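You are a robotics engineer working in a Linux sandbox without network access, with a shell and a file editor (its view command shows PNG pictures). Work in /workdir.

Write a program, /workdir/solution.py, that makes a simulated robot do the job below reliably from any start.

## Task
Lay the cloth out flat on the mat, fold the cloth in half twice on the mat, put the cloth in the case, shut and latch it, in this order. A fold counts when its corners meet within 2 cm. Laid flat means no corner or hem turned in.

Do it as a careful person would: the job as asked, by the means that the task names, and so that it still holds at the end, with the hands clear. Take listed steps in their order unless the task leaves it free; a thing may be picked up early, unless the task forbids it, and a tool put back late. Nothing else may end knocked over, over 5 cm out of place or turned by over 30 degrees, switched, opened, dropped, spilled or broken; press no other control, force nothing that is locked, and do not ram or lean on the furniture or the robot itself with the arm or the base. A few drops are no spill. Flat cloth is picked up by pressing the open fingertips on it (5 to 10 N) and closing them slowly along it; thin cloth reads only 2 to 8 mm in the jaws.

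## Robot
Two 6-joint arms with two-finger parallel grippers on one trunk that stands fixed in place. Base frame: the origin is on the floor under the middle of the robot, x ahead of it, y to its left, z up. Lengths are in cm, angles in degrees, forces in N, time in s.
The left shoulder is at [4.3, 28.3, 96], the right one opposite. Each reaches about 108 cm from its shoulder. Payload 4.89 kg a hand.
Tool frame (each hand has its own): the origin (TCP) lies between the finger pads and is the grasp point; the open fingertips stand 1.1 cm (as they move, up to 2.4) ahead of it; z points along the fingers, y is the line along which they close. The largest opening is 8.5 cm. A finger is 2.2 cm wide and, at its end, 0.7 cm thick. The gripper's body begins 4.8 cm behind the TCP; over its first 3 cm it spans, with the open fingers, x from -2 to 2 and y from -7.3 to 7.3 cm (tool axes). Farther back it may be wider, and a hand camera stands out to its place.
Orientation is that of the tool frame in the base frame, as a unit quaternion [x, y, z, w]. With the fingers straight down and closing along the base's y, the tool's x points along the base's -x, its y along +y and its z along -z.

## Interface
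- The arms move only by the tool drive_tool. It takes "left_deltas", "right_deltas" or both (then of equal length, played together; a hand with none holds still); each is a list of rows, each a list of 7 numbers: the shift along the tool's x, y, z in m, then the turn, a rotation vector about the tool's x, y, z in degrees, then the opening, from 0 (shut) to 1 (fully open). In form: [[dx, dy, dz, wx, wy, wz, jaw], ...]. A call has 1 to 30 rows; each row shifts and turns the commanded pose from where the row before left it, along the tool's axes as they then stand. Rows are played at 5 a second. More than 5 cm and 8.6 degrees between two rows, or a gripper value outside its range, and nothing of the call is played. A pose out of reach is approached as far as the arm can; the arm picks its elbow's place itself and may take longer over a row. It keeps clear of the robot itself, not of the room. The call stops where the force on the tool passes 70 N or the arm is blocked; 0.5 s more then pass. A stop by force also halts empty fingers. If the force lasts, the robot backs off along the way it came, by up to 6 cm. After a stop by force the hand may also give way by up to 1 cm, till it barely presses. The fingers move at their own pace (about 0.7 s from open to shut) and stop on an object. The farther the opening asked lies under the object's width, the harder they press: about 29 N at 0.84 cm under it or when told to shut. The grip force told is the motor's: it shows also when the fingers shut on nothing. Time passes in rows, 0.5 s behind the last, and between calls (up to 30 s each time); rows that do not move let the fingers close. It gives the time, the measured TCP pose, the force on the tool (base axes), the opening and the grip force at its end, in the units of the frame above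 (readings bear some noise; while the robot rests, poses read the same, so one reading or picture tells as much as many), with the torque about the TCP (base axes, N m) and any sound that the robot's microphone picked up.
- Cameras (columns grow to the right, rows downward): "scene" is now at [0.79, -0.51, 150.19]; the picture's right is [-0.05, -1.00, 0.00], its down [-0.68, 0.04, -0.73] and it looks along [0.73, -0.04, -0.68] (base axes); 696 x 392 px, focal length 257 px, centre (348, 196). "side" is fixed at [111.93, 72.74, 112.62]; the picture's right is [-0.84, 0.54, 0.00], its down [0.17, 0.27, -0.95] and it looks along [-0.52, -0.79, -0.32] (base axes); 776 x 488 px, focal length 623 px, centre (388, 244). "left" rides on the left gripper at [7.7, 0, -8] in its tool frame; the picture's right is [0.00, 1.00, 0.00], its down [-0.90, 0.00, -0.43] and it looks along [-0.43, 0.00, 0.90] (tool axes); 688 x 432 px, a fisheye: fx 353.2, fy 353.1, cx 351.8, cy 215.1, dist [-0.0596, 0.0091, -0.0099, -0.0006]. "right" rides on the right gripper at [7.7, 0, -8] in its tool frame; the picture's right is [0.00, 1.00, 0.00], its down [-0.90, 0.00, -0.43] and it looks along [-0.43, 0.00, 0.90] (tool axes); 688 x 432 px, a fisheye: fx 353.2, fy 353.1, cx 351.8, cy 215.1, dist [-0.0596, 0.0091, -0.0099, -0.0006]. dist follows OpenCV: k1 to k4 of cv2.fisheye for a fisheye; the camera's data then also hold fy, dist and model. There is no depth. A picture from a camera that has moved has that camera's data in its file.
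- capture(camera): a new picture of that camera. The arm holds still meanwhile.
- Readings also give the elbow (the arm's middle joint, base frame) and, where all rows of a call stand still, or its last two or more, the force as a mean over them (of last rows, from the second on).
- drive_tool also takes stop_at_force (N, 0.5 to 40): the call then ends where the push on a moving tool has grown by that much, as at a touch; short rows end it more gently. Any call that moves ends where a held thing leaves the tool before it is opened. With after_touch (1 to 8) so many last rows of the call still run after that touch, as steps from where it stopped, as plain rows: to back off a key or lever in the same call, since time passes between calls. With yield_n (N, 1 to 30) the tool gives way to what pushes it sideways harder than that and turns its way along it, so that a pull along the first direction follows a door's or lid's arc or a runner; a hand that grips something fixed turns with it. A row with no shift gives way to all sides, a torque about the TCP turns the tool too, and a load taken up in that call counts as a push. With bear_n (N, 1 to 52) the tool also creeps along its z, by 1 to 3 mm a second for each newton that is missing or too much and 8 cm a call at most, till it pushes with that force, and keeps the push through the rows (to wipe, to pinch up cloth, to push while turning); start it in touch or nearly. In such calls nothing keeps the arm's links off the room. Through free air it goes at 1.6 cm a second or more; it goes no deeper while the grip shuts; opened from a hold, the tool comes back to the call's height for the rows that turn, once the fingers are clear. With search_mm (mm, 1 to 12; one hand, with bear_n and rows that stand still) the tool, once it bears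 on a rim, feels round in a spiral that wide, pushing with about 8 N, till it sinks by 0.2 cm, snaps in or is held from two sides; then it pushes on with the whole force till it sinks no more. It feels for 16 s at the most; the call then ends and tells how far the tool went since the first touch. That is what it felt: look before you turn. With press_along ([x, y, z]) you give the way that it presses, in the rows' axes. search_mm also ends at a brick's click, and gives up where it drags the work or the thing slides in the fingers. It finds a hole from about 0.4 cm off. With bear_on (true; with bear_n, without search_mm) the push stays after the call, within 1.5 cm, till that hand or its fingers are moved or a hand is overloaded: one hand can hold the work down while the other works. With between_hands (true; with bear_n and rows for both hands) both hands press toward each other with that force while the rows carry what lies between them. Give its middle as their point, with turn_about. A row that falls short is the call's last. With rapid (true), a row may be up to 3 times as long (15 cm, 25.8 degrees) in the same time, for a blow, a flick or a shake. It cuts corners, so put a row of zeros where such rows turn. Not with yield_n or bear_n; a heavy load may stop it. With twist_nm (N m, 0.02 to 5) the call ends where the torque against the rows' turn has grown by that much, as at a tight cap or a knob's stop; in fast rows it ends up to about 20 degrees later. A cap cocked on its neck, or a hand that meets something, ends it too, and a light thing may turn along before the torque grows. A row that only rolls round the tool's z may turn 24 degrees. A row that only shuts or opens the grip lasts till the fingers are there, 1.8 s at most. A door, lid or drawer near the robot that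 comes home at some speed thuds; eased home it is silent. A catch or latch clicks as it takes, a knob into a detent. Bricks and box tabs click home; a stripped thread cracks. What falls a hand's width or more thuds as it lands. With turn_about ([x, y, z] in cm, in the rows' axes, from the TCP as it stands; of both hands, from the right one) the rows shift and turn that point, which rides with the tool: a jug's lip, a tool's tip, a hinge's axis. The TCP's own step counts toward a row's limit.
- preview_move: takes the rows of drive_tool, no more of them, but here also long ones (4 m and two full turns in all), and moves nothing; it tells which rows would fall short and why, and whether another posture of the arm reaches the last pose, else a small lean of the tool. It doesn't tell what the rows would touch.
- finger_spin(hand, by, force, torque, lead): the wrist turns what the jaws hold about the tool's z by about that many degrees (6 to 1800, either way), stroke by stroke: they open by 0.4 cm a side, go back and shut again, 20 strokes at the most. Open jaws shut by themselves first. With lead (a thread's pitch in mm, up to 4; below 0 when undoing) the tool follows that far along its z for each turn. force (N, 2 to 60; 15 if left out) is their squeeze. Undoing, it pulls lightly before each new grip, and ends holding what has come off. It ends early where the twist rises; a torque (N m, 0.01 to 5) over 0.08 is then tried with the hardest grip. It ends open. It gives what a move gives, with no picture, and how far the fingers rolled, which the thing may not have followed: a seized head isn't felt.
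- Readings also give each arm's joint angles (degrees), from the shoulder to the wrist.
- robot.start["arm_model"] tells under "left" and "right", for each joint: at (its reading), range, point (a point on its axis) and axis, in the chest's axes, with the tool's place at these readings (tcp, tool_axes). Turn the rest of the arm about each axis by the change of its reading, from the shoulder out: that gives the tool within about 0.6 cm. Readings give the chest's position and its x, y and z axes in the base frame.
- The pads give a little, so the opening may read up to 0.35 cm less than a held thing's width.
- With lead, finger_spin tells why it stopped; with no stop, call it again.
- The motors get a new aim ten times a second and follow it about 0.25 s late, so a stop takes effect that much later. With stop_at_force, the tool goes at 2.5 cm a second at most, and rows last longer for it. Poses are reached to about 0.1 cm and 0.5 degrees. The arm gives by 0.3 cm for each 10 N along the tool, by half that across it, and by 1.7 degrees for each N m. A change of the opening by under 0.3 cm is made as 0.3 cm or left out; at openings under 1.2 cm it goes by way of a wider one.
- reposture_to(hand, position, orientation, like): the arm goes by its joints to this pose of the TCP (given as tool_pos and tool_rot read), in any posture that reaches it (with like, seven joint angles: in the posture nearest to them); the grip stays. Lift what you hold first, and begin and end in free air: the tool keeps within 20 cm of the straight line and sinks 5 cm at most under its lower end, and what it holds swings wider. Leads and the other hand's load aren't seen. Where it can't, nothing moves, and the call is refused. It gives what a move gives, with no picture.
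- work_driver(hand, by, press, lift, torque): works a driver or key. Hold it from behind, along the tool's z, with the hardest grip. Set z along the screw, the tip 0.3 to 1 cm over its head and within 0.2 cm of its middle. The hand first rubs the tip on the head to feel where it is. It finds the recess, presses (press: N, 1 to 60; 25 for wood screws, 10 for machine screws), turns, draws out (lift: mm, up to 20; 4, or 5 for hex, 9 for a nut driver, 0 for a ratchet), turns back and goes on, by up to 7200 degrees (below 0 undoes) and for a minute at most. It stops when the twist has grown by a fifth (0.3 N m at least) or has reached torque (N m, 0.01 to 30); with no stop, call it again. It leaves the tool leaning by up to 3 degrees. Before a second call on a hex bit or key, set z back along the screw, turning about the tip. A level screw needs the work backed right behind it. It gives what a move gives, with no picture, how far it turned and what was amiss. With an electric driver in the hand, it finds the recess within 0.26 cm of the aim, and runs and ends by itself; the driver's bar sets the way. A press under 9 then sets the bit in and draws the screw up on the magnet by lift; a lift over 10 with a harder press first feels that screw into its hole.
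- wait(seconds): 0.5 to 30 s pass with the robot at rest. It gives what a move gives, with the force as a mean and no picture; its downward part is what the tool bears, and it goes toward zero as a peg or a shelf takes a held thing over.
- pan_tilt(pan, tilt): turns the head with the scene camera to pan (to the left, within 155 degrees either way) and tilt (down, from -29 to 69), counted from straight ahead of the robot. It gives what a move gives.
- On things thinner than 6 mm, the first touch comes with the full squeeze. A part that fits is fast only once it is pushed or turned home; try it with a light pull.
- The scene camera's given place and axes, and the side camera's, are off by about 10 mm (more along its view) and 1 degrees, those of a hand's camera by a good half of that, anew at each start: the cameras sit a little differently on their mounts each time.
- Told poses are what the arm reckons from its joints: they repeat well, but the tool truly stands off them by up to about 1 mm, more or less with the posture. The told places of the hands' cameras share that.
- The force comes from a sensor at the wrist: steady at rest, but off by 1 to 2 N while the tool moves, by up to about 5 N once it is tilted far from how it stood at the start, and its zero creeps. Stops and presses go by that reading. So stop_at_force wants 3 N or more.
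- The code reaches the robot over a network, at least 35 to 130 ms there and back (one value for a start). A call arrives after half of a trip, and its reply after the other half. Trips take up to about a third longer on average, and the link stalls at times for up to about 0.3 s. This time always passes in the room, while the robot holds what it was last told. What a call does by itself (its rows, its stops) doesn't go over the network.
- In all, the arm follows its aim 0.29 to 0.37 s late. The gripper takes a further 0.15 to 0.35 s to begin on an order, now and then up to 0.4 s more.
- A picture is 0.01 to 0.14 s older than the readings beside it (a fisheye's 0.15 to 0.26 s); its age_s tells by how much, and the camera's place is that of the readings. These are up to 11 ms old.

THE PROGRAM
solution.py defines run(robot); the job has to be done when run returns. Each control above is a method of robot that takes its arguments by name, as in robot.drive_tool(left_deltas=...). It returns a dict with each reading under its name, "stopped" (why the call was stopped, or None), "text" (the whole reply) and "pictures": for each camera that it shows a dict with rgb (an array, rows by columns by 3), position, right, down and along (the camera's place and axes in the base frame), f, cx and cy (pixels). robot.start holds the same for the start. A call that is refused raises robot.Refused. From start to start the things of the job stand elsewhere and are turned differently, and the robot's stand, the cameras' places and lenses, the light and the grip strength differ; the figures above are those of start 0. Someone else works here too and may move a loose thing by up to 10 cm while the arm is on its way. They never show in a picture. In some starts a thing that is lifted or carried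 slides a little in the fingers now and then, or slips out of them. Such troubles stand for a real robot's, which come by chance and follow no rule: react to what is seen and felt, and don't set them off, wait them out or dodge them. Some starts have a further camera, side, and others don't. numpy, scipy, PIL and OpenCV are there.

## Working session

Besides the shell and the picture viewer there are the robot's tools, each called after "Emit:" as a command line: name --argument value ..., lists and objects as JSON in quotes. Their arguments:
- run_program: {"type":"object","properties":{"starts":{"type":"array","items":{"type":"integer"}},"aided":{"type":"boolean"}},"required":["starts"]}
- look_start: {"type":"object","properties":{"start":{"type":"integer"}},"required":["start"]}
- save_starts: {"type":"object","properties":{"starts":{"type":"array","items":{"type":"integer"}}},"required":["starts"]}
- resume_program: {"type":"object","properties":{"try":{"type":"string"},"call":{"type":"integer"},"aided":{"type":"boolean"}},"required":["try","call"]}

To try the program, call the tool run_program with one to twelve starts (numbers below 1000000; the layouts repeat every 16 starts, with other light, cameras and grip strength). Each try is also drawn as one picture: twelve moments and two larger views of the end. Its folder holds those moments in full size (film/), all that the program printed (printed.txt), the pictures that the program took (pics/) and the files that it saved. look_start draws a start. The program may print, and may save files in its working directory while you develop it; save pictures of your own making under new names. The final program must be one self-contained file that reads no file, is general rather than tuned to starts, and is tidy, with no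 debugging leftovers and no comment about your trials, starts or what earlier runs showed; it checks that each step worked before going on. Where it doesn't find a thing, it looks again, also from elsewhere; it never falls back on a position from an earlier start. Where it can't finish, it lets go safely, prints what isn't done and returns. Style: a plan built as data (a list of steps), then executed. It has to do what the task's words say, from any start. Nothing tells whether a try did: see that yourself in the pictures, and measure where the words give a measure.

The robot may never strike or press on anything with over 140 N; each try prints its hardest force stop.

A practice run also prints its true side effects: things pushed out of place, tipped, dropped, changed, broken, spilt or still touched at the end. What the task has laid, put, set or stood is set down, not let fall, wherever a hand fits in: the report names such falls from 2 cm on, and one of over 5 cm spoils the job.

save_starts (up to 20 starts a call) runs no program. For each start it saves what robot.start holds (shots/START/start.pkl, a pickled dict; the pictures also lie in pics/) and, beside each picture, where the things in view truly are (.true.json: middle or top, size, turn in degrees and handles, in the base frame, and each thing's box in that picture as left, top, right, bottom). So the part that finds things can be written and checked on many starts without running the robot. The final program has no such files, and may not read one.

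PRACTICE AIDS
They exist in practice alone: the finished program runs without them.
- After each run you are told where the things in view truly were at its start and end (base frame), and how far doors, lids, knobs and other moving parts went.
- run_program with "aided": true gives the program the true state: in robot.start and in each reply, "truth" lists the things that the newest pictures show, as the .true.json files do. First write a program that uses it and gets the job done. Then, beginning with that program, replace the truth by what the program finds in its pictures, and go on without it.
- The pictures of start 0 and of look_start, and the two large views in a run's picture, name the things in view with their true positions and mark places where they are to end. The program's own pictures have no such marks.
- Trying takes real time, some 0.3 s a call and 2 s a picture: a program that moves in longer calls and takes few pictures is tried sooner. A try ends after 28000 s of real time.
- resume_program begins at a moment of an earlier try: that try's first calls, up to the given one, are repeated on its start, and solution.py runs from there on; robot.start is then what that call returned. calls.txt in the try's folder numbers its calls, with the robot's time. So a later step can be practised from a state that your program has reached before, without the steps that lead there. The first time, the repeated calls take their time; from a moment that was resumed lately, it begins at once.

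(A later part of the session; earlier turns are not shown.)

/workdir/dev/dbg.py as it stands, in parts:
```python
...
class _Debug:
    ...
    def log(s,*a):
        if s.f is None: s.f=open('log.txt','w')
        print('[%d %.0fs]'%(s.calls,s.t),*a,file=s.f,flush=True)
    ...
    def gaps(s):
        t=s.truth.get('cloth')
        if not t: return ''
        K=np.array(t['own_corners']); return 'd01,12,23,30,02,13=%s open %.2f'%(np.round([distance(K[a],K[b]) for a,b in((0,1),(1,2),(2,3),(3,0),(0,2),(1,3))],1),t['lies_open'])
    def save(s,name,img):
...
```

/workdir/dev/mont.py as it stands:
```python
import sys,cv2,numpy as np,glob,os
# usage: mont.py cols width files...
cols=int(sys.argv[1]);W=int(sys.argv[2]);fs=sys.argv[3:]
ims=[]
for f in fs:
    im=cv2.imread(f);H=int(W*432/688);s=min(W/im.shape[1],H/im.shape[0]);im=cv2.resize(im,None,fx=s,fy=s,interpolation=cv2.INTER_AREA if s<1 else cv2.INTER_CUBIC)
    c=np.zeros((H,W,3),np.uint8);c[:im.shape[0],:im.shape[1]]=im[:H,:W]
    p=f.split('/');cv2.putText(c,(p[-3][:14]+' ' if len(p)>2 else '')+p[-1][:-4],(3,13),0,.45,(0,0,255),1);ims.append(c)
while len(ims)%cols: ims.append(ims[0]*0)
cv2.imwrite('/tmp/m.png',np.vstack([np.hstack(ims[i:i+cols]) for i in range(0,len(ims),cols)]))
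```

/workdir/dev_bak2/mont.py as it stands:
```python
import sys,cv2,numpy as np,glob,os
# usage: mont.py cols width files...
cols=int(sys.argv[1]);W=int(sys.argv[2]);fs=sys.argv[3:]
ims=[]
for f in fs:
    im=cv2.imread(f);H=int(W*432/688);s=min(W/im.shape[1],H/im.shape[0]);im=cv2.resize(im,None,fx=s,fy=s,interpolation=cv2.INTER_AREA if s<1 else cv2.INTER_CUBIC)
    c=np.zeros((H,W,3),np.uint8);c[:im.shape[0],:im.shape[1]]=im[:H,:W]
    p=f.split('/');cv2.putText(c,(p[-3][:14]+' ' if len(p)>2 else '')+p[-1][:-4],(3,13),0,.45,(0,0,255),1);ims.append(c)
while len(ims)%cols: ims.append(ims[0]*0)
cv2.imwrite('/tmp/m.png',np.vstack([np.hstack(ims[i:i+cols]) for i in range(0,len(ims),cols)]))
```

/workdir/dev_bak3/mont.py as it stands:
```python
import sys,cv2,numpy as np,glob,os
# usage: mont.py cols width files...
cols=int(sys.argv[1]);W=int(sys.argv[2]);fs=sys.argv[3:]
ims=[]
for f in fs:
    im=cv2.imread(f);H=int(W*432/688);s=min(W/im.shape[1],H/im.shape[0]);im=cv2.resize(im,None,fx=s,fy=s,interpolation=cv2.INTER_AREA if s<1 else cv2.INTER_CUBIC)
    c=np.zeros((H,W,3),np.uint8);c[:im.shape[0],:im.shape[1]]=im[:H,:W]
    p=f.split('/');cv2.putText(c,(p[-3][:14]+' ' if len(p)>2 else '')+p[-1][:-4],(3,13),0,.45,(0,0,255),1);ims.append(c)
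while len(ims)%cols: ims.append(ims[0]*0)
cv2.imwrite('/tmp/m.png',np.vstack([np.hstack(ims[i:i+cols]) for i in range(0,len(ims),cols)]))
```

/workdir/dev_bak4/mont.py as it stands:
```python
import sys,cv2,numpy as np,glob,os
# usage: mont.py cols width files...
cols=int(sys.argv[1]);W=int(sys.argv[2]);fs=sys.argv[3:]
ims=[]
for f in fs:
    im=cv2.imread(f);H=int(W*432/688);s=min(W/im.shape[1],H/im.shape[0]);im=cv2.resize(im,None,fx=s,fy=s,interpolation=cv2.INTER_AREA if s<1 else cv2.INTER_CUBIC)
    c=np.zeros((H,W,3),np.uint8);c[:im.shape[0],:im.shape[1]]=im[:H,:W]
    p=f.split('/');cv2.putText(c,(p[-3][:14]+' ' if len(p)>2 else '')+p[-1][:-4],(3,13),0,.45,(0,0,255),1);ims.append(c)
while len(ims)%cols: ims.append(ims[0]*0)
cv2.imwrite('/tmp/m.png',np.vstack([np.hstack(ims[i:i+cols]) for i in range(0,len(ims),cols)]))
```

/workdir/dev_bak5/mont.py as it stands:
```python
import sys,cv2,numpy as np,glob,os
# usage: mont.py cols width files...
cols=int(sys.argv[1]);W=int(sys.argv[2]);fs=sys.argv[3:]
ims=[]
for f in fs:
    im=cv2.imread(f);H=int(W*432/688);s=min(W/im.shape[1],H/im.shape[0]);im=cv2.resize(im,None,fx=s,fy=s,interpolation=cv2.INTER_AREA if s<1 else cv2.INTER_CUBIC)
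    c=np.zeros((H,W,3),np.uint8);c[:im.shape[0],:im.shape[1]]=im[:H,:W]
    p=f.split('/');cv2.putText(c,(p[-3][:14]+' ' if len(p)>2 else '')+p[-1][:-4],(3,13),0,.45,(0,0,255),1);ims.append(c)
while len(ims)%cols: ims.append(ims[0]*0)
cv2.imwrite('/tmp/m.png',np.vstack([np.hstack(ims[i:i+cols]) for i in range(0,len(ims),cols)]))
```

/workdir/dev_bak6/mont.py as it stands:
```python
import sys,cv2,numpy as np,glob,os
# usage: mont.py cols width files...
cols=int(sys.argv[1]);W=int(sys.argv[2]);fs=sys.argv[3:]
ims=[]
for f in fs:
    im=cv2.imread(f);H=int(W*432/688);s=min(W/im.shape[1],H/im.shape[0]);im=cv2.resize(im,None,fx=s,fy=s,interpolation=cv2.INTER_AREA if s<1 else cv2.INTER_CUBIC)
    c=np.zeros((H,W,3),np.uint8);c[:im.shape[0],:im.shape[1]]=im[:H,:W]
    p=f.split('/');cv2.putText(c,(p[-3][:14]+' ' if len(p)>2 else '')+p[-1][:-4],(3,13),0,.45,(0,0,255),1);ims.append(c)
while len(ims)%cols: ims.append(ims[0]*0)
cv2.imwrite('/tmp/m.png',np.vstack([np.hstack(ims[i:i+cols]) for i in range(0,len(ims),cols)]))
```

```bash
cd /workdir; cat /tmp/an5.py | head -30; python3 /tmp/an5.py 096 | cut -c1-600; for s in 48 49 50 53 55 56 58 59 60 61 63; do echo "== $s"; grep -h "TRUE cloth \(fold 1\|released\|laid\|towed\|hanging\|set down\|stowed\|end\)\|folded?\|FACE\|places\|halves after" runs/096_start$s/log.txt | sed 's/\[\[.*\]\] top/top/; s/d01,12,23,30,02,13=//' | awk '/halves after/{f=1} f' | cut -c1-150; done
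```

```text
import re,sys,glob,numpy as np
from ast import literal_eval as L
tot=[]
for d in sorted(sum((glob.glob('runs/'+a+'_*') for a in sys.argv[1:]),[])):
    out=[];K=None;dr=[];turn=0
    for l in open(d+'/log.txt'):
        m=re.search(r'TRUE cloth look (\[\[.*?\]\]).*open ([\d.]+)',l)
        if m: K=np.array(L(m[1])); out.append('<%s>'%m[2])
        m=re.search(r'TURN (\S+)',l)
        if m: turn=int(m[1])
        m=re.search(r"GRIP \[\('(\w+)', 0, ([\d.]+), array\(\[ *([-\d.]+) *, *([-\d.]+) *\]\), ([\d.]+)",l)
        if m:
            g=np.array([float(m[3]),float(m[4])]); dg=np.linalg.norm(K[:,:2]-g,axis=1); kg=dg.argmin()
            out.append('%s%d/%d:%s'%(m[1][0],kg,turn,m[5][1:])+('*' if float(m[5])<0.14 else '')+('(%.0f)'%dg.min() if dg.min()>4.5 else ''))
            tot.append((kg%2,dg.min(),float(m[5]),abs(turn)))
        m=re.search(r'\[\d+ (\d+)s\] (STEP|TROUBLE|LENGTH|STRETCHED|FACE|VARIANT|CHOOSE) (.*)',l)
        if m:
            k=m[2]; 
            if k=='STEP': out.append('\n   @%s %s:'%(m[1],m[3])) if any(w in m[3] for w in('cloth',)) else None
            elif k=='TROUBLE': out.append('!!%s!!'%m[3][:45])
            elif k=='FACE': out.append('FACE'+m[3][:m[3].index(']')+1])
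            elif k=='CHOOSE': out.append('|')
            else: out.append(k[0]+m[3].split()[0] if k!='VARIANT' else m[3])
        if 'flat?' in l: out.append('f?')
    print(d[-2:],' '.join(out))
tot=np.array(tot)
for k in range(2):
  for t in (0,45):
    s=tot[(tot[:,0]==k)&(tot[:,1]<4.5)&(tot[:,3]==t)]; print('parity',k,'turn',t,len(s),'miss',(s[:,2]<0.14).sum(),'thick',(s[:,2]>0.3).sum())
48 
   @120 lay the cloth out flat: <0.30> f? | l3/45:.19 <0.45> L31.5 r1/45:.19 S33.4 <0.42> l2/45:.25 S22.5 <0.75> f? | FACE[0.15, 0.15] S23.7 <0.99> f? 
   @338 fold the cloth once: l2/45:.19(13) 
   @393 fold the cloth again: FACE[0.25, 0.19] <0.27> 
   @442 put the cloth in the case: r2/45:.19(18) FACE[0.25]
49 
   @124 lay the cloth out flat: <0.25> f? | l2/45:.2 <0.31> L22.0 l0/45:.0* l0/0:.2 <0.35> L24.7 r3/45:.0* r3/0:.0* r3/-45:.2 S27.5 <0.31> <0.35> f? | l3/45:.44 l3/0:.41 l3/-45:.27 <0.28> L21.9 l1/45:.2 <0.43> L25.5 r3/45:.24 S22.1 <0.30> <0.38> f? | l3/45:.37 l3/0:.27 <0.35> L18.8 l1/45:.2 <0.45> L28.0 r3/45:.12 r3/0:.99 r3/-45:.17 S29.4 <0.46> <0.48> f? | l0/45:.2 <0.32> L24.5 r2/45:.24(7) S24.3 <0.29> <0.31> f? | l3/45:.48(10) l3/0:.19(8) l3/-45:.24(9) <0.19> L13.3 l0/45:.27 <0.46> L23.3 r3/45:.2 S24.7
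50 
   @132 lay the cloth out flat: <0.25> f? | l2/45:.28 <0.30> L22.2 l0/45:.32 l0/0:.24 <0.24> L19.5 l2/45:.28 <0.26> L15.7 !!no corner of the cloth came free!! 
   @310 lay the cloth out flat: <0.28> f? | l0/45:.28(7) <0.15> L11.8 l3/45:.0* l3/0:.0* l1/-45:.2 <0.25> L18.1 l0/45:.2 <0.29> L24.1 r2/45:.04* r1/0:.28 S20.8 <0.39> l3/45:.2 S15.8 <0.48> f? | l0/45:.2 <0.38> L28.5 r2/45:.24 S27.3 <0.40> l1/45:.2 S17.2 <0.51> f? | l1/45:.84 l1/0:.24 <0.41> L31.1 r3/45:.2 S33.8 <0.52> l0/45:.24 S23.0 <0.95> f? | <0.97> f? | FACE[0.15, 0.15] S23.6 <0.96> f? 
   @947 fold the cloth once: l0/45:.2(13) !!the fingers did not take the cloth by its ver!! 
   @992 lay the cloth out flat: <0.88> f? |
52 
   @124 lay the cloth out flat: <0.25> f? | l2/45:.23 <0.37> L33.2 r0/45:.16 S31.1 <0.44> l1/45:.0* l1/0:.0* l1/-45:.16 S24.4 <0.35> f? | l1/45:.0* l1/0:.21 <0.47> L29.0 r3/45:.16 S28.2 <0.32> l1/45:.32(5) l1/0:.28 l1/-45:.23 S25.0 <0.45> f? | l3/45:.16 <0.32> L24.9 r1/45:.28 S26.1 <0.47> l0/45:.21 S20.5 <0.45> f? | l3/45:.23 <0.40> L30.1 r1/45:.21 S32.0 <0.53> l2/45:.0* l2/0:.23 S21.4 <0.62> f? | !!the cloth is no longer where it was!! 
   @792 lay the cloth out flat: <0.62> f? | !!the cloth is no longer where it was!! 
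   @807 lay the cloth out flat: <0.62> f? | !!the cloth is no longer where it was!! 
   @822 lay the cloth out flat: <0.62> f? | !!the cloth is no longer where it was!! 
   @837 lay the cloth out flat: <0.62> f? | !!the cloth is no longer where it was!! 
   @851 lay the cloth out flat: <0.62> f? | !!the cloth is no longer where it was!! 
   @866 lay the cloth out flat: <0.62> f? | !!the cloth is no longer where it was!! 
   @881 lay the cloth out flat: <0.62> f? | !!the cloth is no longer where it was!! 
   @896 lay the cloth out flat: <0.62> f? | !!the cloth is no longer where it was!! 
   @911 lay the cloth out flat: <0.62> f? | !!the cloth is no longer where it was!! 
   @925 lay the cloth out flat: <0.62> f? | !!the cloth is no longer where it was!! 
   @940 lay the cloth out flat: <0.62> f? | !!the cloth is no longer where it was!! 
   @955 lay the cloth out flat: <0.62> f? | !!the cloth is no longer where it was!!
53 
   @127 lay the cloth out flat: <0.30> f? | l0/45:.44 l3/0:.36 l1/-45:.28 <0.35> L19.1 l3/45:.2 <0.32> L22.8 l1/45:.2 <0.46> L27.9 r3/45:.24 S30.9 <0.47> l2/45:.0* l2/0:.24 S22.6 <0.77> f? | FACE[0.16, 0.16] S23.0 <0.98> f? 
   @502 fold the cloth once: l1/0:.24(14) 
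   @558 fold the cloth again: FACE[0.28, 0.24] <0.27> 
   @608 put the cloth in the case: r3/0:.28(16) FACE[0.4]
55 
   @130 lay the cloth out flat: <0.27> f? | l2/45:.19 <0.31> L18.2 l1/45:.0* l1/0:.16 <0.42> L31.7 r3/45:.16 S34.9 <0.54> l0/45:.56 l0/0:.19 S22.6 <0.81> f? | FACE[0.16, 0.16] S23.9 <1.00> f? 
   @452 fold the cloth once: l0/0:.19(14) 
   @506 fold the cloth again: FACE[0.24, 0.24] <0.27> 
   @554 put the cloth in the case: r1/0:.19(18) FACE[0.24]
56 
   @122 lay the cloth out flat: <0.27> f? | l2/45:.2 <0.37> L27.5 r0/45:.16 S30.6 <0.39> l3/45:.0* l3/0:.0* l1/-45:.2 S24.5 <0.76> f? | FACE[0.16, 0.16] S23.9 <0.99> f? | <0.99> f? 
   @397 fold the cloth once: l1/-45:.24(14) 
   @452 fold the cloth again: FACE[0.24, 0.2] <0.27> 
   @501 put the cloth in the case: r2/-45:.2(18) FACE[0.2]
58 
   @128 lay the cloth out flat: <0.25> f? | l3/45:.19 <0.24> L22.3 l2/45:.99 l2/0:.23 <0.39> L23.4 r0/45:.23 S23.9 <0.40> l1/45:.19 S20.2 <0.84> f? | FACE[0.15, 0.15] S23.5 <1.00> f? 
   @401 fold the cloth once: l1/45:.23(14) 
   @458 fold the cloth again: FACE[0.19, 0.19] <0.27> 
   @509 put the cloth in the case: r1/45:.19(17) FACE[0.15] FACE[0.15] !!the fingers did not get hold of the folded cl!! 
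   @582 lay the cloth out flat: <0.27> f? | l2/45:.15(12) <0.34> L24.4 r0/45:.23 S25.3 <0.52> l1/45:.23 S20.5 <0.83> f? | FACE[0.15, 0.15] S23.6 <1.00> f? | FACE[0.15, 0.15] S23.4 <1.00> f? 
   @841 fold the cloth once: l1/45:.19(14) 
   @899 fold the cloth again: FACE[0.19, 0.19] <0.27> 
   @949 put the cloth in the case: r1/45:.19(18)
59 
   @128 lay the cloth out flat: <0.25> f? | l2/45:.23 <0.49> L29.4 r0/45:.23 S33.6 <0.50> l1/45:.29 l1/0:.04* l1/-45:.2 S24.8 <0.84> f? | FACE[0.16, 0.16] S23.5 <0.97> f? | FACE[0.16, 0.16] S23.1 <0.97> f? | FACE[0.2, 0.16] S25.0 <1.00> f? | FACE[0.16, 0.16] S24.4 <1.00> f? | FACE[0.16, 0.16] S23.9 <1.00> f? 
   @635 fold the cloth once: l2/-45:.23(14) 
   @694 fold the cloth again: FACE[0.2, 0.23] <0.26> 
   @745 put the cloth in the case: r2/-45:.2(17) FACE[0.29]
60 
   @128 lay the cloth out flat: <0.34> f? | l3/45:.27 <0.38> L27.6 r0/45:.24 S29.2 <0.44> l0/45:.19 S16.4 <0.50> f? | l1/45:.35 l1/0:.19(5) <0.29> L21.0 l3/45:.11* l3/0:.16 <0.42> L23.6 r0/45:.19 S25.2 <0.59> l0/45:.24 S19.5 <0.82> f? | FACE[0.16, 0.16] S23.0 <0.97> f? | FACE[0.16, 0.19] S23.2 <0.99> f? | FACE[0.16, 0.19] S24.0 <1.00> f? | FACE[0.16, 0.16] S23.6 <1.00> f? 
   @754 fold the cloth once: l0/45:.19(14) 
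   @808 fold the cloth again: FACE[0.19, 0.19] <0.27> 
   @858 put the cloth in the case: r1/45:.16(18) FACE[0.24]
61 
   @130 lay the cloth out flat: <0.32> f? | l3/45:.19 <0.41> L30.1 r1/45:.19 S33.9 <0.46> l0/45:.0* l0/0:.19 S16.5 <0.64> f? | FACE[0.19, 0.15] S24.8 <0.93> f? | <0.93> f? | FACE[0.15, 0.15] S24.9 <1.00> f? 
   @471 fold the cloth once: l3/0:.23(13) !!the fingers did not take the cloth by its ver!! 
   @514 lay the cloth out flat: <0.88> f? | FACE[0.15, 0.15] S24.3 <0.99> f? 
   @583 fold the cloth once: l3/0:.19(14) 
   @640 fold the cloth again: FACE[0.23, 0.23] <0.27> 
   @690 put the cloth in the case: r1/0:.23(18) FACE[1.29] FACE[0.34]
63 
   @124 lay the cloth out flat: <0.26> f? | l0/45:.21 <0.31> L25.8 r2/45:.71 r3/0:.21 S25.6 <0.54> l3/45:.44 l3/0:.0* l3/-45:.21 S18.7 <0.53> f? | l2/45:.28 <0.29> L23.6 r0/45:.21 S26.9 <0.47> l1/45:.28 l1/0:.16 S23.1 <0.75> f? | FACE[0.16, 0.16] S23.2 <0.98> f? | <0.99> f? | FACE[0.16, 0.16] S23.0 <0.99> f? | <1.00> f? 
   @637 fold the cloth once: l3/0:.21(14) 
   @693 fold the cloth again: FACE[0.32, 0.39] <0.27> 
   @744 put the cloth in the case: r3/0:.32(16) FACE[0.37]
parity 0 turn 0 7 miss 0 thick 0
parity 0 turn 45 37 miss 5 thick 5
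parity 1 turn 0 18 miss 6 thick 3
parity 1 turn 45 49 miss 7 thick 6
== 48
[184 359s]   halves after left [78.82 12.01] [array([12.32, 11.72]), array([12.07, 11.72])]
[184 359s]   halves after right [ 79.43 -11.42] [array([12.09, 11.72]), array([12.17, 11.85])]
[190 371s] TRUE cloth fold 1 top 76.7 [ 0.3 27.   1.  27.5 26.8 27.7] open 0.48
[200 391s] TRUE cloth released top 75.4 [ 0.2 26.5  1.1 27.2 26.5 27.2] open 0.50
[208 406s] places [ 4.97 -4.89] [ 5.27 -5.19] [2.5 2.1] brink [58.07 -0.05]
[212 413s] FACE [0.25, 0.19] [array([57.66,  5.25, 74.33]), array([57.69, -5.24, 74.41])]
[216 420s] TRUE cloth hanging top 104.0 [ 0.6 27.3  0.5 27.7 27.2 27.8] open 0.05
[225 436s] TRUE cloth laid top 75.7 [0.4 0.5 0.4 0.9 0.9 0.5] open 0.27
[229 442s] folded? [0.22 0.56 0.5  0.34] gaps [0.59 0.29 0.3  0.33] out 0.21 area 0.269
[246 480s] TRUE cloth towed top 75.3 [0.4 0.6 0.3 0.9 1.  0.6] open 0.26
[251 486s] places [14.97] [15.47] [3.3] brink [58.07 -0.05]
[255 494s] FACE [0.25] [array([57.53, 15.46, 74.25])]
[257 498s] TRUE cloth hanging top 92.3 [0.9 2.1 1.5 3.8 3.1 2.9] open 0.08
[265 513s] TRUE cloth set down top 78.0 [0.9 1.  1.  0.9 1.9 0.4] open 0.24
[271 520s] TRUE cloth stowed top 75.9 [0.9 1.  1.  0.9 1.8 0.5] open 0.27
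[330 624s] TRUE cloth end top 75.9 [0.9 0.9 1.  0.9 1.8 0.4] open 0.28
== 49
== 50
[440 969s]   halves after left [79.87  1.89] [array([12.21, 12.5 ]), array([11.9, 12.5])]
[440 969s]   halves after right [ 80.31 -21.76] [array([12.2 , 13.29]), array([12.39, 13.1 ])]
== 53
[252 523s]   halves after left [84.5  11.69] [array([12.11, 12.11]), array([11.6 , 12.11])]
[252 523s]   halves after right [ 84.73 -11.46] [array([12.11, 12.21]), array([12.1 , 12.21])]
[258 536s] TRUE cloth fold 1 top 76.6 [ 0.4 27.6  0.7 27.2 27.8 27. ] open 0.48
[268 556s] TRUE cloth released top 75.2 [ 0.5 27.2  0.8 26.8 27.5 26.5] open 0.51
[276 571s] places [ 4.98 -4.87] [ 4.08 -5.27] [2.91 2.6 ] brink [63.13 -0.17]
[280 578s] FACE [0.28, 0.24] [array([62.63,  3.9 , 74.43]), array([62.71, -5.44, 74.53])]
[284 585s] TRUE cloth hanging top 104.2 [ 0.6 27.4  1.8 26.3 27.2 26.5] open 0.07
[293 602s] TRUE cloth laid top 76.5 [0.5 1.4 1.9 1.1 0.9 0.8] open 0.27
[297 608s] folded? [-0.5   0.38  0.82  0.54] gaps [0.53 0.14 0.22 0.66] out 0.22 area 0.264
[314 651s] TRUE cloth towed top 75.8 [1.  2.  2.4 0.9 1.7 1.1] open 0.24
[319 658s] places [12.54] [12.65] [4.1] brink [63.13 -0.17]
[323 665s] FACE [0.4] [array([62.56, 12.53, 74.37])]
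[325 670s] TRUE cloth hanging top 92.8 [1.3 4.  3.7 1.4 3.9 1.4] open 0.08
[333 684s] TRUE cloth set down top 78.1 [0.6 4.8 4.6 1.4 5.1 1.3] open 0.27
[339 692s] TRUE cloth stowed top 77.5 [0.6 4.8 4.6 1.5 5.1 1.3] open 0.30
[398 802s] TRUE cloth end top 77.6 [0.6 4.8 4.6 1.5 5.2 1.3] open 0.30
== 55
[222 471s]   halves after left [79.46 -7.58] [array([11.73, 11.98]), array([11.69, 12.15])]
[222 471s]   halves after right [ 79.85 -30.87] [array([11.78, 11.7 ]), array([11.86, 11.67])]
[228 483s] TRUE cloth fold 1 top 76.7 [ 0.6 27.7  0.8 27.6 28.1 27.2] open 0.47
[238 503s] TRUE cloth released top 75.1 [ 1.3 27.7  0.8 27.2 28.  26.9] open 0.51
[246 518s] places [16.91  7.09] [16.91  6.79] [2.3 2.6] brink [ 58.14 -19.99]
[250 525s] FACE [0.24, 0.24] [array([57.74, -3.09, 74.23]), array([ 57.69, -13.19,  74.43])]
[254 532s] TRUE cloth hanging top 104.0 [ 0.7 27.7  2.8 27.3 28.4 26.6] open 0.06
[263 548s] TRUE cloth laid top 75.7 [1.1 1.1 0.3 0.4 0.3 0.8] open 0.27
[267 554s] folded? [0.3  0.3  0.24 0.19] gaps [0.22 0.29 0.22 0.31] out 0.24 area 0.265
[284 600s] TRUE cloth towed top 75.6 [1.1 1.3 0.5 0.5 0.8 0.9] open 0.25
[289 606s] places [27.88] [27.98] [3.8] brink [ 58.14 -19.99]
[293 614s] FACE [0.24] [array([57.71,  8.02, 74.35])]
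[295 618s] TRUE cloth hanging top 92.6 [0.8 1.8 1.6 0.8 1.5 0.3] open 0.07
[303 633s] TRUE cloth set down top 77.6 [0.6 1.1 0.6 1.  1.5 0.5] open 0.25
[309 640s] TRUE cloth stowed top 76.0 [0.7 1.  0.7 1.  1.5 0.4] open 0.27
[368 750s] TRUE cloth end top 76.1 [0.8 1.1 0.7 0.9 1.6 0.4] open 0.27
== 56
[214 418s]   halves after left [79.44  6.94] [array([12.1, 12.3]), array([12.1, 12.2])]
[214 418s]   halves after right [ 79.47 -16.34] [array([12.2, 12. ]), array([12.1 , 12.01])]
[220 430s] TRUE cloth fold 1 top 76.7 [27.8  0.2 27.7  0.5 27.9 27.6] open 0.48
[230 450s] TRUE cloth released top 75.1 [27.5  0.4 27.2  0.5 27.2 27.4] open 0.51
[238 464s] places [9.99 0.03] [ 9.99 -0.37] [2.6 2.7] brink [57.89 -4.92]
[242 472s] FACE [0.24, 0.2] [array([57.44,  5.03, 74.28]), array([57.36, -5.31, 74.28])]
[246 479s] TRUE cloth hanging top 104.0 [27.7  0.5 27.5  1.9 27.3 27.9] open 0.06
[255 495s] TRUE cloth laid top 75.9 [0.6 0.4 0.2 0.2 0.3 0.4] open 0.27
[259 501s] folded? [ 0.09  0.65  0.34 -0.2 ] gaps [0.23 0.22 0.18 0.3 ] out 0.24 area 0.263
[276 541s] TRUE cloth towed top 76.2 [0.6 0.3 0.5 0.1 0.6 0.5] open 0.25
[281 547s] places [21.68] [22.17] [2.6] brink [57.89 -4.92]
[285 554s] FACE [0.2] [array([57.43, 17.26, 74.43])]
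[287 559s] TRUE cloth hanging top 91.6 [0.8 0.6 3.1 2.1 1.1 2.8] open 0.07
[295 574s] TRUE cloth set down top 77.0 [0.4 0.2 1.3 1.3 0.2 1.4] open 0.25
[301 581s] TRUE cloth stowed top 76.6 [0.4 0.3 1.2 1.2 0.2 1.4] open 0.26
[360 690s] TRUE cloth end top 76.6 [0.3 0.3 1.1 1.2 0.2 1.4] open 0.27
== 58
[204 423s]   halves after left [84.95  5.85] [array([12.18, 12.01]), array([11.83, 11.99])]
[204 423s]   halves after right [ 84.   -17.58] [array([12.24, 12.  ]), array([12.36, 11.96])]
[210 435s] TRUE cloth fold 1 top 76.6 [27.5  0.6 27.3  0.4 27.3 27.5] open 0.48
[220 456s] TRUE cloth released top 75.6 [26.9  1.6 27.1  0.4 26.7 27.3] open 0.50
[228 471s] places [9.97 0.07] [ 9.07 -0.03] [2.  2.7] brink [63.19 -5.06]
[232 479s] FACE [0.19, 0.19] [array([62.73,  3.98, 74.57]), array([62.73, -5.05, 74.49])]
[236 486s] TRUE cloth hanging top 104.2 [27.4  1.  27.3  3.3 27.  27.7] open 0.06
[245 503s] TRUE cloth laid top 76.2 [1.8 0.5 1.3 0.1 1.3 1.8] open 0.27
[249 509s] folded? [0.13 0.54 0.4  0.63] gaps [0.38 0.19 0.38 0.53] out 0.23 area 0.269
[267 550s] TRUE cloth towed top 76.0 [1.8 0.4 1.6 0.2 1.5 1.9] open 0.24
[272 557s] places [22.01] [22.91] [3.2] brink [63.19 -5.06]
[276 564s] FACE [0.15] [array([62.71, 17.86, 74.73])]
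[281 573s] FACE [0.15] [array([62.7 , 17.92, 74.42])]
[355 746s] places [16.5  -6.47] [16.31 -5.17] [0.9 1.8] brink [63.19 -5.06]
[364 762s] places [16.31 -5.17] [16.61 -5.37] [2.2 2.3] brink [63.19 -5.06]
[368 770s] FACE [0.15, 0.15] [array([62.68, 11.53, 74.43]), array([ 62.74, -10.44,  74.4 ])]
[388 811s] places [16.57 -6.53] [16.07 -6.53] [2.1 2.9] brink [63.19 -5.06]
[392 819s] FACE [0.15, 0.15] [array([62.71, 10.99, 74.33]), array([ 62.78, -11.55,  74.48])]
[414 863s]   halves after left [84.83  6.1 ] [array([12.18, 12.31]), array([11.84, 12.19])]
[414 863s]   halves after right [ 83.9  -17.33] [array([12.14, 12.08]), array([12.16, 12.08])]
[420 876s] TRUE cloth fold 1 top 76.7 [27.7  0.5 27.4  0.4 27.6 27.5] open 0.49
[430 896s] TRUE cloth released top 75.1 [27.3  0.9 27.1  0.2 27.1 27.2] open 0.51
[438 911s] places [9.96 0.08] [10.06 -0.12] [2.4 2.7] brink [63.19 -5.06]
[442 920s] FACE [0.19, 0.19] [array([62.75,  4.97, 74.4 ]), array([62.71, -5.16, 74.44])]
[446 927s] TRUE cloth hanging top 104.0 [27.6  0.5 27.3  3.3 27.3 27.6] open 0.06
[455 943s] TRUE cloth laid top 75.6 [0.4 0.4 0.5 0.2 0.4 0.5] open 0.27
[459 949s] folded? [0.26 0.52 0.1  0.14] gaps [0.25 0.16 0.12 0.24] out 0.19 area 0.265
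[476 989s] TRUE cloth towed top 75.5 [0.5 0.5 0.7 0.2 0.8 0.6] open 0.24
[481 995s] places [21.03] [21.53] [3.4] brink [63.19 -5.06]
== 59
[318 657s]   halves after left [80.19  1.63] [array([12.09, 12.14]), array([11.85, 11.89])]
[318 657s]   halves after right [ 79.59 -21.77] [array([11.94, 12.08]), array([11.97, 12.16])]
[324 670s] TRUE cloth fold 1 top 76.6 [ 0.2 27.8  0.3 27.6 27.7 27.7] open 0.46
[334 691s] TRUE cloth released top 75.1 [ 0.3 27.   0.7 27.4 27.3 27.1] open 0.51
[342 707s] places [14.92  5.02] [15.22  4.72] [2.6 2.4] brink [58.16 -9.98]
[346 715s] FACE [0.2, 0.23] [array([57.72,  5.25, 74.34]), array([57.69, -5.29, 74.26])]
[350 722s] TRUE cloth hanging top 103.5 [ 0.7 27.5  0.1 27.7 27.6 27.6] open 0.06
[359 739s] TRUE cloth laid top 75.5 [0.3 0.6 0.2 0.7 0.7 0.5] open 0.26
[363 745s] folded? [-0.    0.59  0.06 -0.22] gaps [0.3  0.39 0.17 0.02] out 0.32 area 0.259
[380 787s] TRUE cloth towed top 76.2 [0.5 0.6 0.4 1.5 1.1 1. ] open 0.24
[385 793s] places [25.94] [26.14] [2.8] brink [58.16 -9.98]
[389 801s] FACE [0.29] [array([57.64, 16.24, 74.35])]
[391 806s] TRUE cloth hanging top 92.2 [0.7 1.1 0.2 1.6 1.4 1.2] open 0.07
[399 822s] TRUE cloth set down top 77.7 [0.4 1.1 0.2 1.  1.2 1. ] open 0.24
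[405 830s] TRUE cloth stowed top 77.3 [0.5 1.1 0.2 1.2 1.3 1. ] open 0.26
[464 940s] TRUE cloth end top 77.4 [0.5 1.  0.2 1.1 1.2 1.1] open 0.27
== 60
[378 772s]   halves after left [80.7  20.73] [array([12.09, 12.06]), array([11.93, 12.06])]
[378 772s]   halves after right [79.42 -2.36] [array([12.  , 12.28]), array([12.03, 12.28])]
[384 784s] TRUE cloth fold 1 top 76.5 [27.7  0.5 27.7  0.5 28.2 27.2] open 0.47
[394 806s] TRUE cloth released top 75.4 [27.4  0.3 27.3  0.8 27.7 27.1] open 0.51
[402 821s] places [ 0.96 -8.96] [ 1.07 -8.96] [2.6  1.91] brink [58.24  9.84]
[406 829s] FACE [0.19, 0.19] [array([57.79, 10.82, 74.45]), array([57.8 ,  0.95, 74.34])]
[410 836s] TRUE cloth hanging top 103.9 [27.4  1.8 27.4  0.5 27.  27.8] open 0.07
[419 853s] TRUE cloth laid top 75.8 [0.8 0.4 0.4 0.4 0.4 0.6] open 0.27
[423 858s] folded? [0.52 0.44 0.56 0.25] gaps [0.46 0.45 0.27 0.35] out 0.25 area 0.271
[440 903s] TRUE cloth towed top 75.9 [0.7 0.1 0.2 0.5 0.6 0.2] open 0.26
[445 909s] places [12.19] [12.3] [3.11] brink [58.24  9.84]
[449 917s] FACE [0.24] [array([57.57, 22.17, 74.37])]
[451 921s] TRUE cloth hanging top 92.5 [3.1 2.1 0.9 0.5 1.3 2.6] open 0.06
[460 938s] TRUE cloth set down top 78.6 [0.8 0.8 0.5 0.1 0.5 0.6] open 0.24
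[466 945s] TRUE cloth stowed top 76.0 [0.8 0.9 0.5 0.1 0.6 0.6] open 0.27
== 61
[247 487s]   halves after left [77.99 11.47] [array([12.88, 12.09]), array([12.88, 12.05])]
[247 487s]   halves after right [ 79.66 -12.12] [array([12.09, 12.27]), array([12.16, 12.32])]
[271 538s] places [ 11.88 -11.86] [ 11.78 -12.25] [2.  2.3] brink [58.03 -0.08]
[280 553s] places [ 11.78 -12.25] [ 11.78 -12.25] [2.6 2.5] brink [58.03 -0.08]
[284 561s] FACE [0.15, 0.15] [array([57.47, 11.69, 74.28]), array([ 57.57, -12.28,  74.3 ])]
[306 605s]   halves after left [79.36 12.32] [array([12.49, 12.21]), array([12.41, 12.2 ])]
[306 605s]   halves after right [ 79.28 -11.53] [array([12.21, 12.39]), array([12.22, 12.39])]
[312 617s] TRUE cloth fold 1 top 76.6 [ 0.4 27.7  0.6 27.7 28.1 27.3] open 0.51
[322 638s] TRUE cloth released top 74.9 [ 0.7 27.3  1.2 27.6 28.  26.9] open 0.50
[330 653s] places [ 5.02 -5.  ] [ 5.22 -5.4 ] [2.6 2.8] brink [58.03 -0.08]
[334 661s] FACE [0.23, 0.23] [array([57.5 ,  5.1 , 74.31]), array([57.61, -5.45, 74.41])]
[338 668s] TRUE cloth hanging top 104.5 [ 1.3 27.5  1.  27.8 28.7 26.6] open 0.06
[347 685s] TRUE cloth laid top 76.4 [0.7 1.1 1.1 0.8 0.5 0.4] open 0.27
[351 690s] folded? [-0.03  0.13  0.44  0.25] gaps [0.24 0.31 0.01 0.44] out 0.2 area 0.262
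[368 735s] TRUE cloth towed top 75.8 [0.7 1.1 1.7 1.7 1.  1. ] open 0.24
[373 742s] places [15.98] [16.19] [4.6] brink [58.03 -0.08]
[377 750s] FACE [1.29] [array([57.44, 16.13, 74.21])]
[382 759s] FACE [0.34] [array([57.49, 16.12, 74.28])]
[384 764s] TRUE cloth hanging top 93.3 [0.5 0.5 2.6 2.7 0.7 2.8] open 0.08
[392 779s] TRUE cloth set down top 78.9 [0.9 0.3 2.2 1.3 1.  2. ] open 0.23
[398 786s] TRUE cloth stowed top 77.6 [0.9 0.2 2.2 1.3 1.  2. ] open 0.26
[459 906s] TRUE cloth end top 77.7 [0.9 0.3 2.2 1.3 0.9 2. ] open 0.27
== 63
[322 658s]   halves after left [80.64  1.43] [array([12.07, 12.19]), array([11.84, 12.19])]
[322 658s]   halves after right [ 79.71 -21.94] [array([11.85, 11.78]), array([11.87, 11.78])]
[328 671s] TRUE cloth fold 1 top 76.8 [ 0.2 27.5  0.5 27.6 27.5 27.6] open 0.47
[338 691s] TRUE cloth released top 75.3 [ 0.3 27.3  0.8 27.4 27.3 27.4] open 0.52
[346 706s] places [14.9   5.11] [14.5   4.61] [2.51 2.2 ] brink [ 58.18 -10.1 ]
[352 715s] FACE [0.32, 0.39] [array([57.62,  4.44, 74.21]), array([57.74, -5.45, 74.2 ])]
[356 722s] TRUE cloth hanging top 103.9 [ 4.5 27.3  2.3 25.7 25.3 27.3] open 0.08
[365 738s] TRUE cloth laid top 76.4 [3.2 3.3 2.3 2.7 0.9 1.9] open 0.27
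[369 744s] folded? [0.13 0.2  0.81 1.14] gaps [0.51 0.2  0.23 1.31] out 0.37 area 0.274
[386 788s] TRUE cloth towed top 75.9 [3.  3.2 2.4 3.  1.3 2.2] open 0.28
[391 794s] places [26.59] [25.99] [2.51] brink [ 58.18 -10.1 ]
[395 801s] FACE [0.37] [array([57.51, 15.9 , 74.16])]
[397 806s] TRUE cloth hanging top 92.1 [1.7 2.4 2.2 3.8 1.7 4.3] open 0.08
[405 820s] TRUE cloth set down top 77.7 [0.8 2.1 1.  2.9 2.  3.1] open 0.26
[411 828s] TRUE cloth stowed top 76.8 [0.8 2.1 1.  2.9 2.  3.1] open 0.28
[470 936s] TRUE cloth end top 77.0 [0.8 2.1 1.  2.8 2.  3.1] open 0.30
```

```bash
cd /workdir; cat > /tmp/pk.py <<'EOF'
# pick saved pictures that follow given log marks:  pk.py RUN "mark1|mark2.." starts...
import sys,re,glob
run,marks=sys.argv[1],sys.argv[2].split('|')
for s in sys.argv[3:]:
    d=glob.glob('runs/%s_start%s'%(run,s))[0]; L=open(d+'/log.txt').read().split('\n')
    for m in marks:
        m,k=m.rsplit(':',1); k=int(k)
        idx=[i for i,l in enumerate(L) if re.search(m,l)]
        if not idx: print('/tmp/blank.png'); continue
        i=idx[-1]
        sv=[l.split('saved ')[1] for l in (L[i:] if k>0 else L[:i][::-1]) if 'saved ' in l]
        print(d+'/'+sv[abs(k)-1]+'.jpg' if len(sv)>=abs(k) else '/tmp/blank.png')
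EOF
python3 -c "
import cv2,numpy as np; cv2.imwrite('/tmp/blank.png',np.zeros((50,50,3),np.uint8))"
python3 dev/mont.py 6 330 $(python3 /tmp/pk.py 096 "folded\?:-1|cloth towed:1|cloth towed:2|cloth towed:3|cloth towed:4|cloth stowed:1" 48 53 55 56 59 60 61)
```

```text
(no output)
```

View /tmp/m.png

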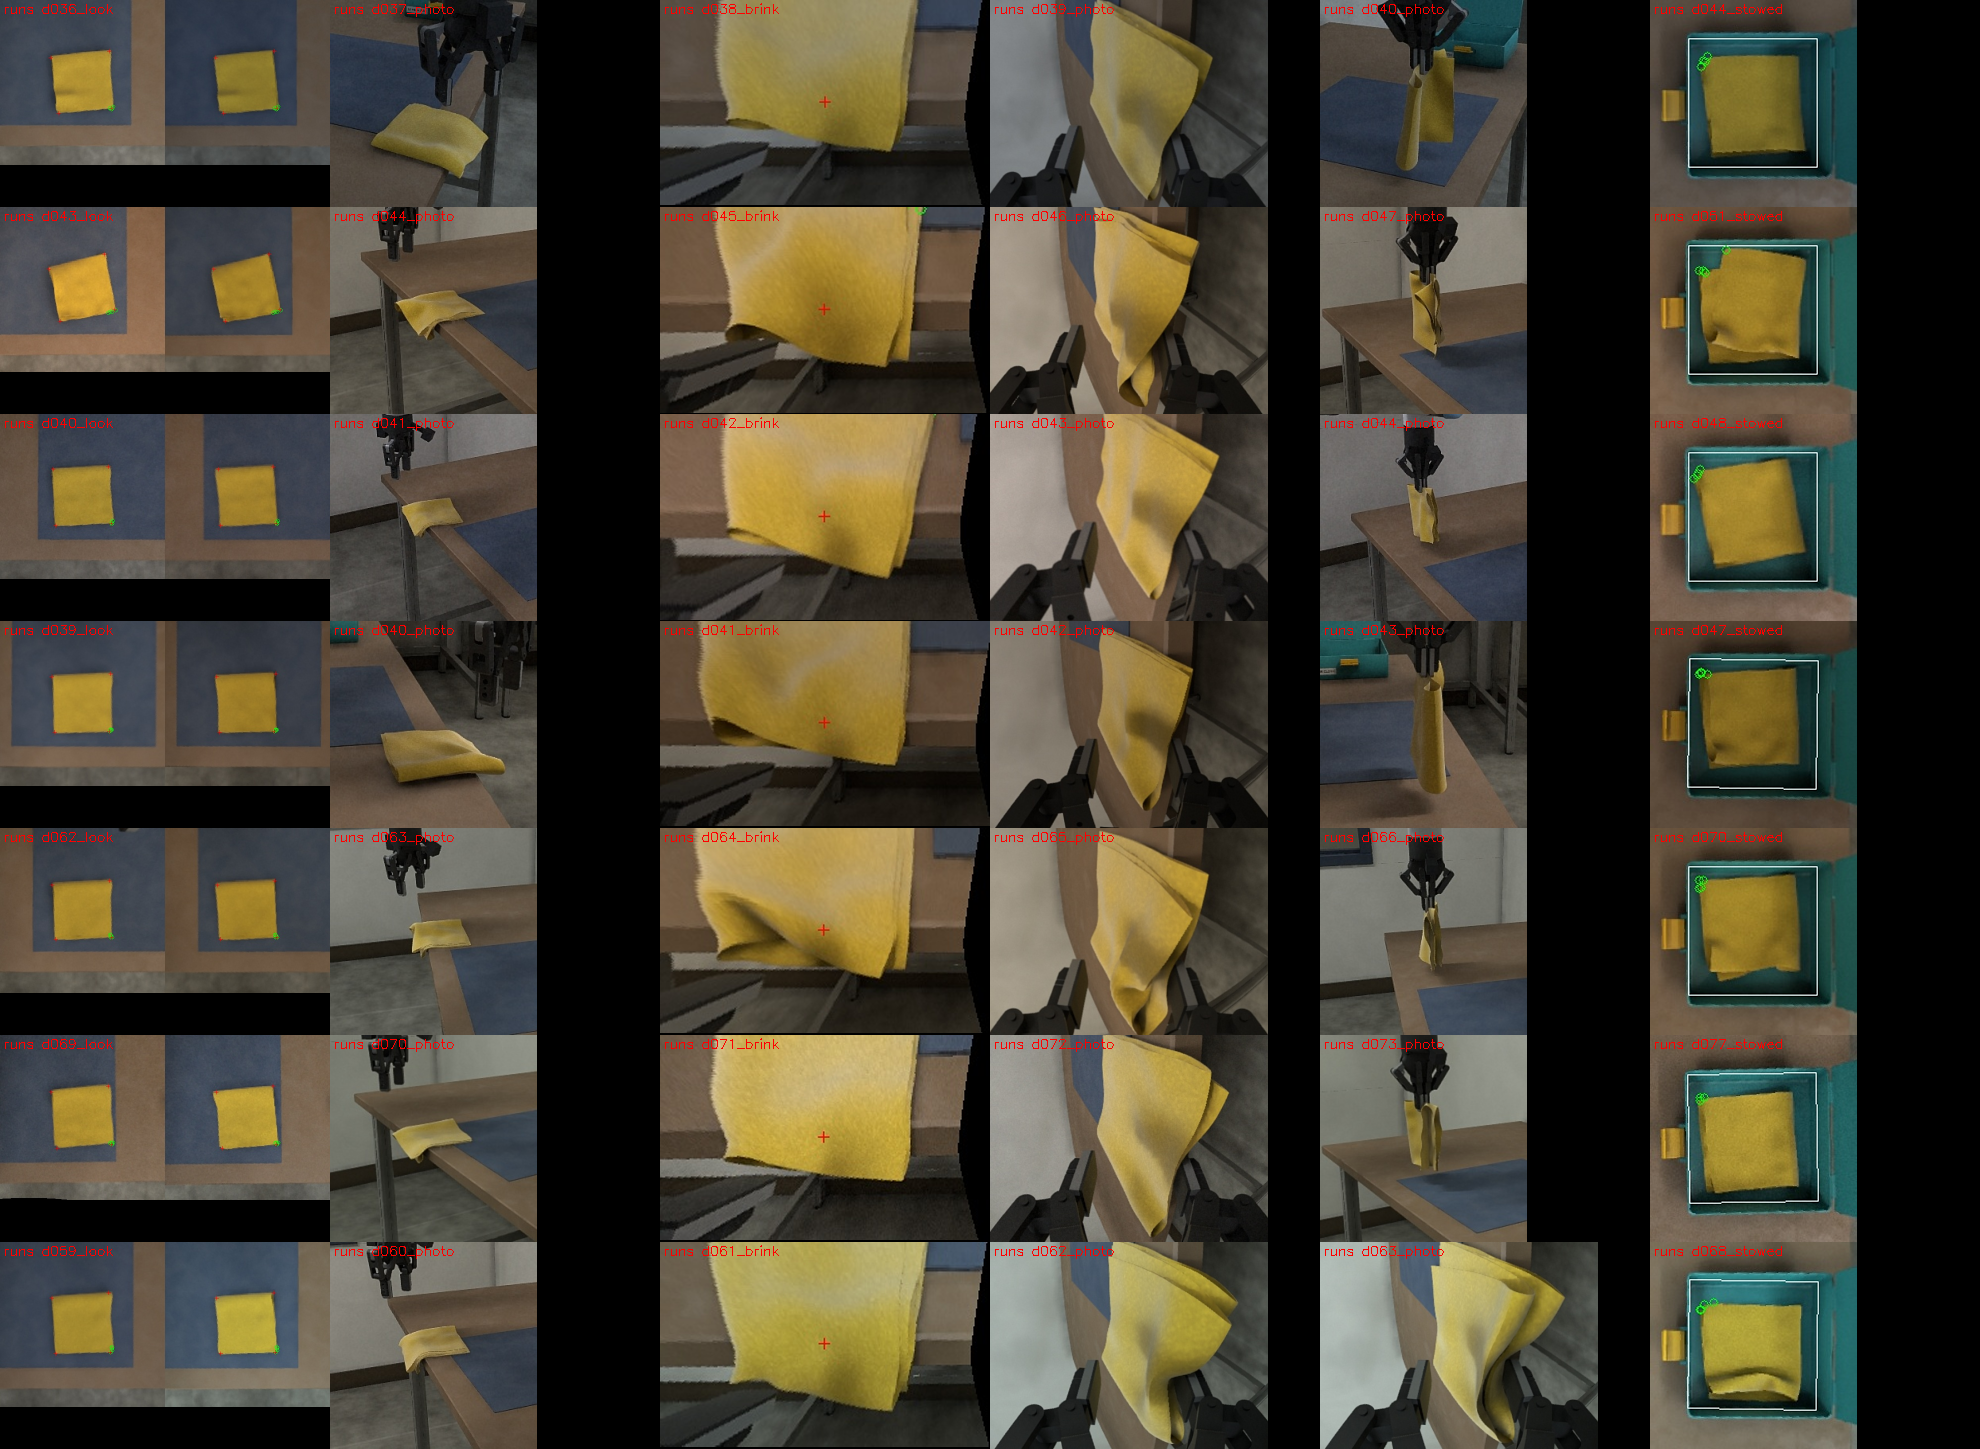

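```bash
cd /workdir; cat > /tmp/an9.py <<'EOF'
import re,sys,glob,numpy as np
from ast import literal_eval as L
for d in sorted(glob.glob('runs/'+sys.argv[1]+'_*')):
    r=None;g=None
    for l in open(d+'/log.txt'):
        m=re.search(r'\| r \[([^\]]*)\]',l)
        if m: r=np.array(m[1].split(),float)
        m=re.search(r'TRUE cloth look (\[\[.*?\]\])',l)
        if m: K=np.array(L(m[1]))
        if "GRIP [('right', 0, 6.2" in l: g=r.copy(); K0=K.copy(); w=l.split('),')[1]
        m=re.search(r'TRUE cloth towed (\[\[.*?\]\])',l)
        if m:
            K=np.array(L(m[1])); b=lambda v:np.degrees(np.arctan2(v[1],v[0]))
            v0=g[:2]-K0.mean(0)[:2]; v=r[:2]-K.mean(0)[:2]
            print(d[-2:],'start',g[:4],'dir %.1f len %.1f'%(b(v0),np.linalg.norm(v0)),'end',r[:4],'dir %.1f len %.1f'%(b(v),np.linalg.norm(v)),'moved',np.round(r[:2]-g[:2],1),w,end=' ')
        if g is not None and 'places' in l: print(re.findall(r'\[([^\]]*)\]',l)[3]); g=None
    print()
EOF
python3 /tmp/an9.py 096 | grep .; python3 /tmp/an9.py 095
```

```text
48 start [79.2  1.  75.1 50.7] dir 49.9 len 17.9 end [ 56.2  20.7  83.6 134.8] dir 131.3 len 17.6 moved [-23.   19.7]  0.19, True)]
 3.3
53 start [83.5  0.3 75.2 57.4] dir 56.2 len 16.9 end [ 61.1  18.1  83.8 135.1] dir 129.5 len 16.9 moved [-22.4  17.8]  0.28, True)]
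 4.1
55 start [79.6 -6.8 75.1 48.9] dir 48.9 len 18.0 end [ 56.4  13.7  83.6 134.6] dir 126.6 len 17.7 moved [-23.2  20.5]  0.19, True)]
 3.8
56 start [79.5  1.7 75.  47.1] dir 47.5 len 18.0 end [ 56.1  22.4  83.7 134.8] dir 135.5 len 17.5 moved [-23.4  20.7]  0.2, True)]
 2.6
58 start [85.   1.7 75.1 47.6] dir 47.2 len 17.5 end [ 61.1  22.7  83.8 135.5] dir 134.6 len 17.3 moved [-23.9  21. ]  0.19, True)]
 3.2
58 start [85.2  0.9 75.1 49. ] dir 48.4 len 17.9 end [ 61.2  21.6  84.  135.1] dir 132.1 len 17.6 moved [-24.   20.7]  0.19, True)]
 3.4
59 start [79.   1.9 75.1 48. ] dir 48.7 len 17.8 end [ 56.3  21.7  83.7 134.9] dir 134.0 len 17.1 moved [-22.7  19.8]  0.2, True)]
 2.8
60 start [80.1  7.3 75.1 49.3] dir 49.3 len 18.1 end [ 56.   27.7  83.8 135.6] dir 130.7 len 17.8 moved [-24.1  20.4]  0.16, True)]
 3.11
61 start [79.6  1.2 75.  48.2] dir 49.1 len 17.8 end [ 56.1  21.7  83.7 135. ] dir 129.4 len 17.1 moved [-23.5  20.5]  0.23, True)]
 4.6
63 start [79.1  2.2 75.2 46.9] dir 46.0 len 16.8 end [ 56.   22.   83.6 135.6] dir 135.0 len 16.7 moved [-23.1  19.8]  0.32, True)]
 2.51
53 start [86.2  5.2 75.2 44.3] dir 45.2 len 17.8 end [ 61.   28.   83.8 135.2] dir 138.8 len 17.3 moved [-25.2  22.8]  0.2, True)]
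 1.89
```

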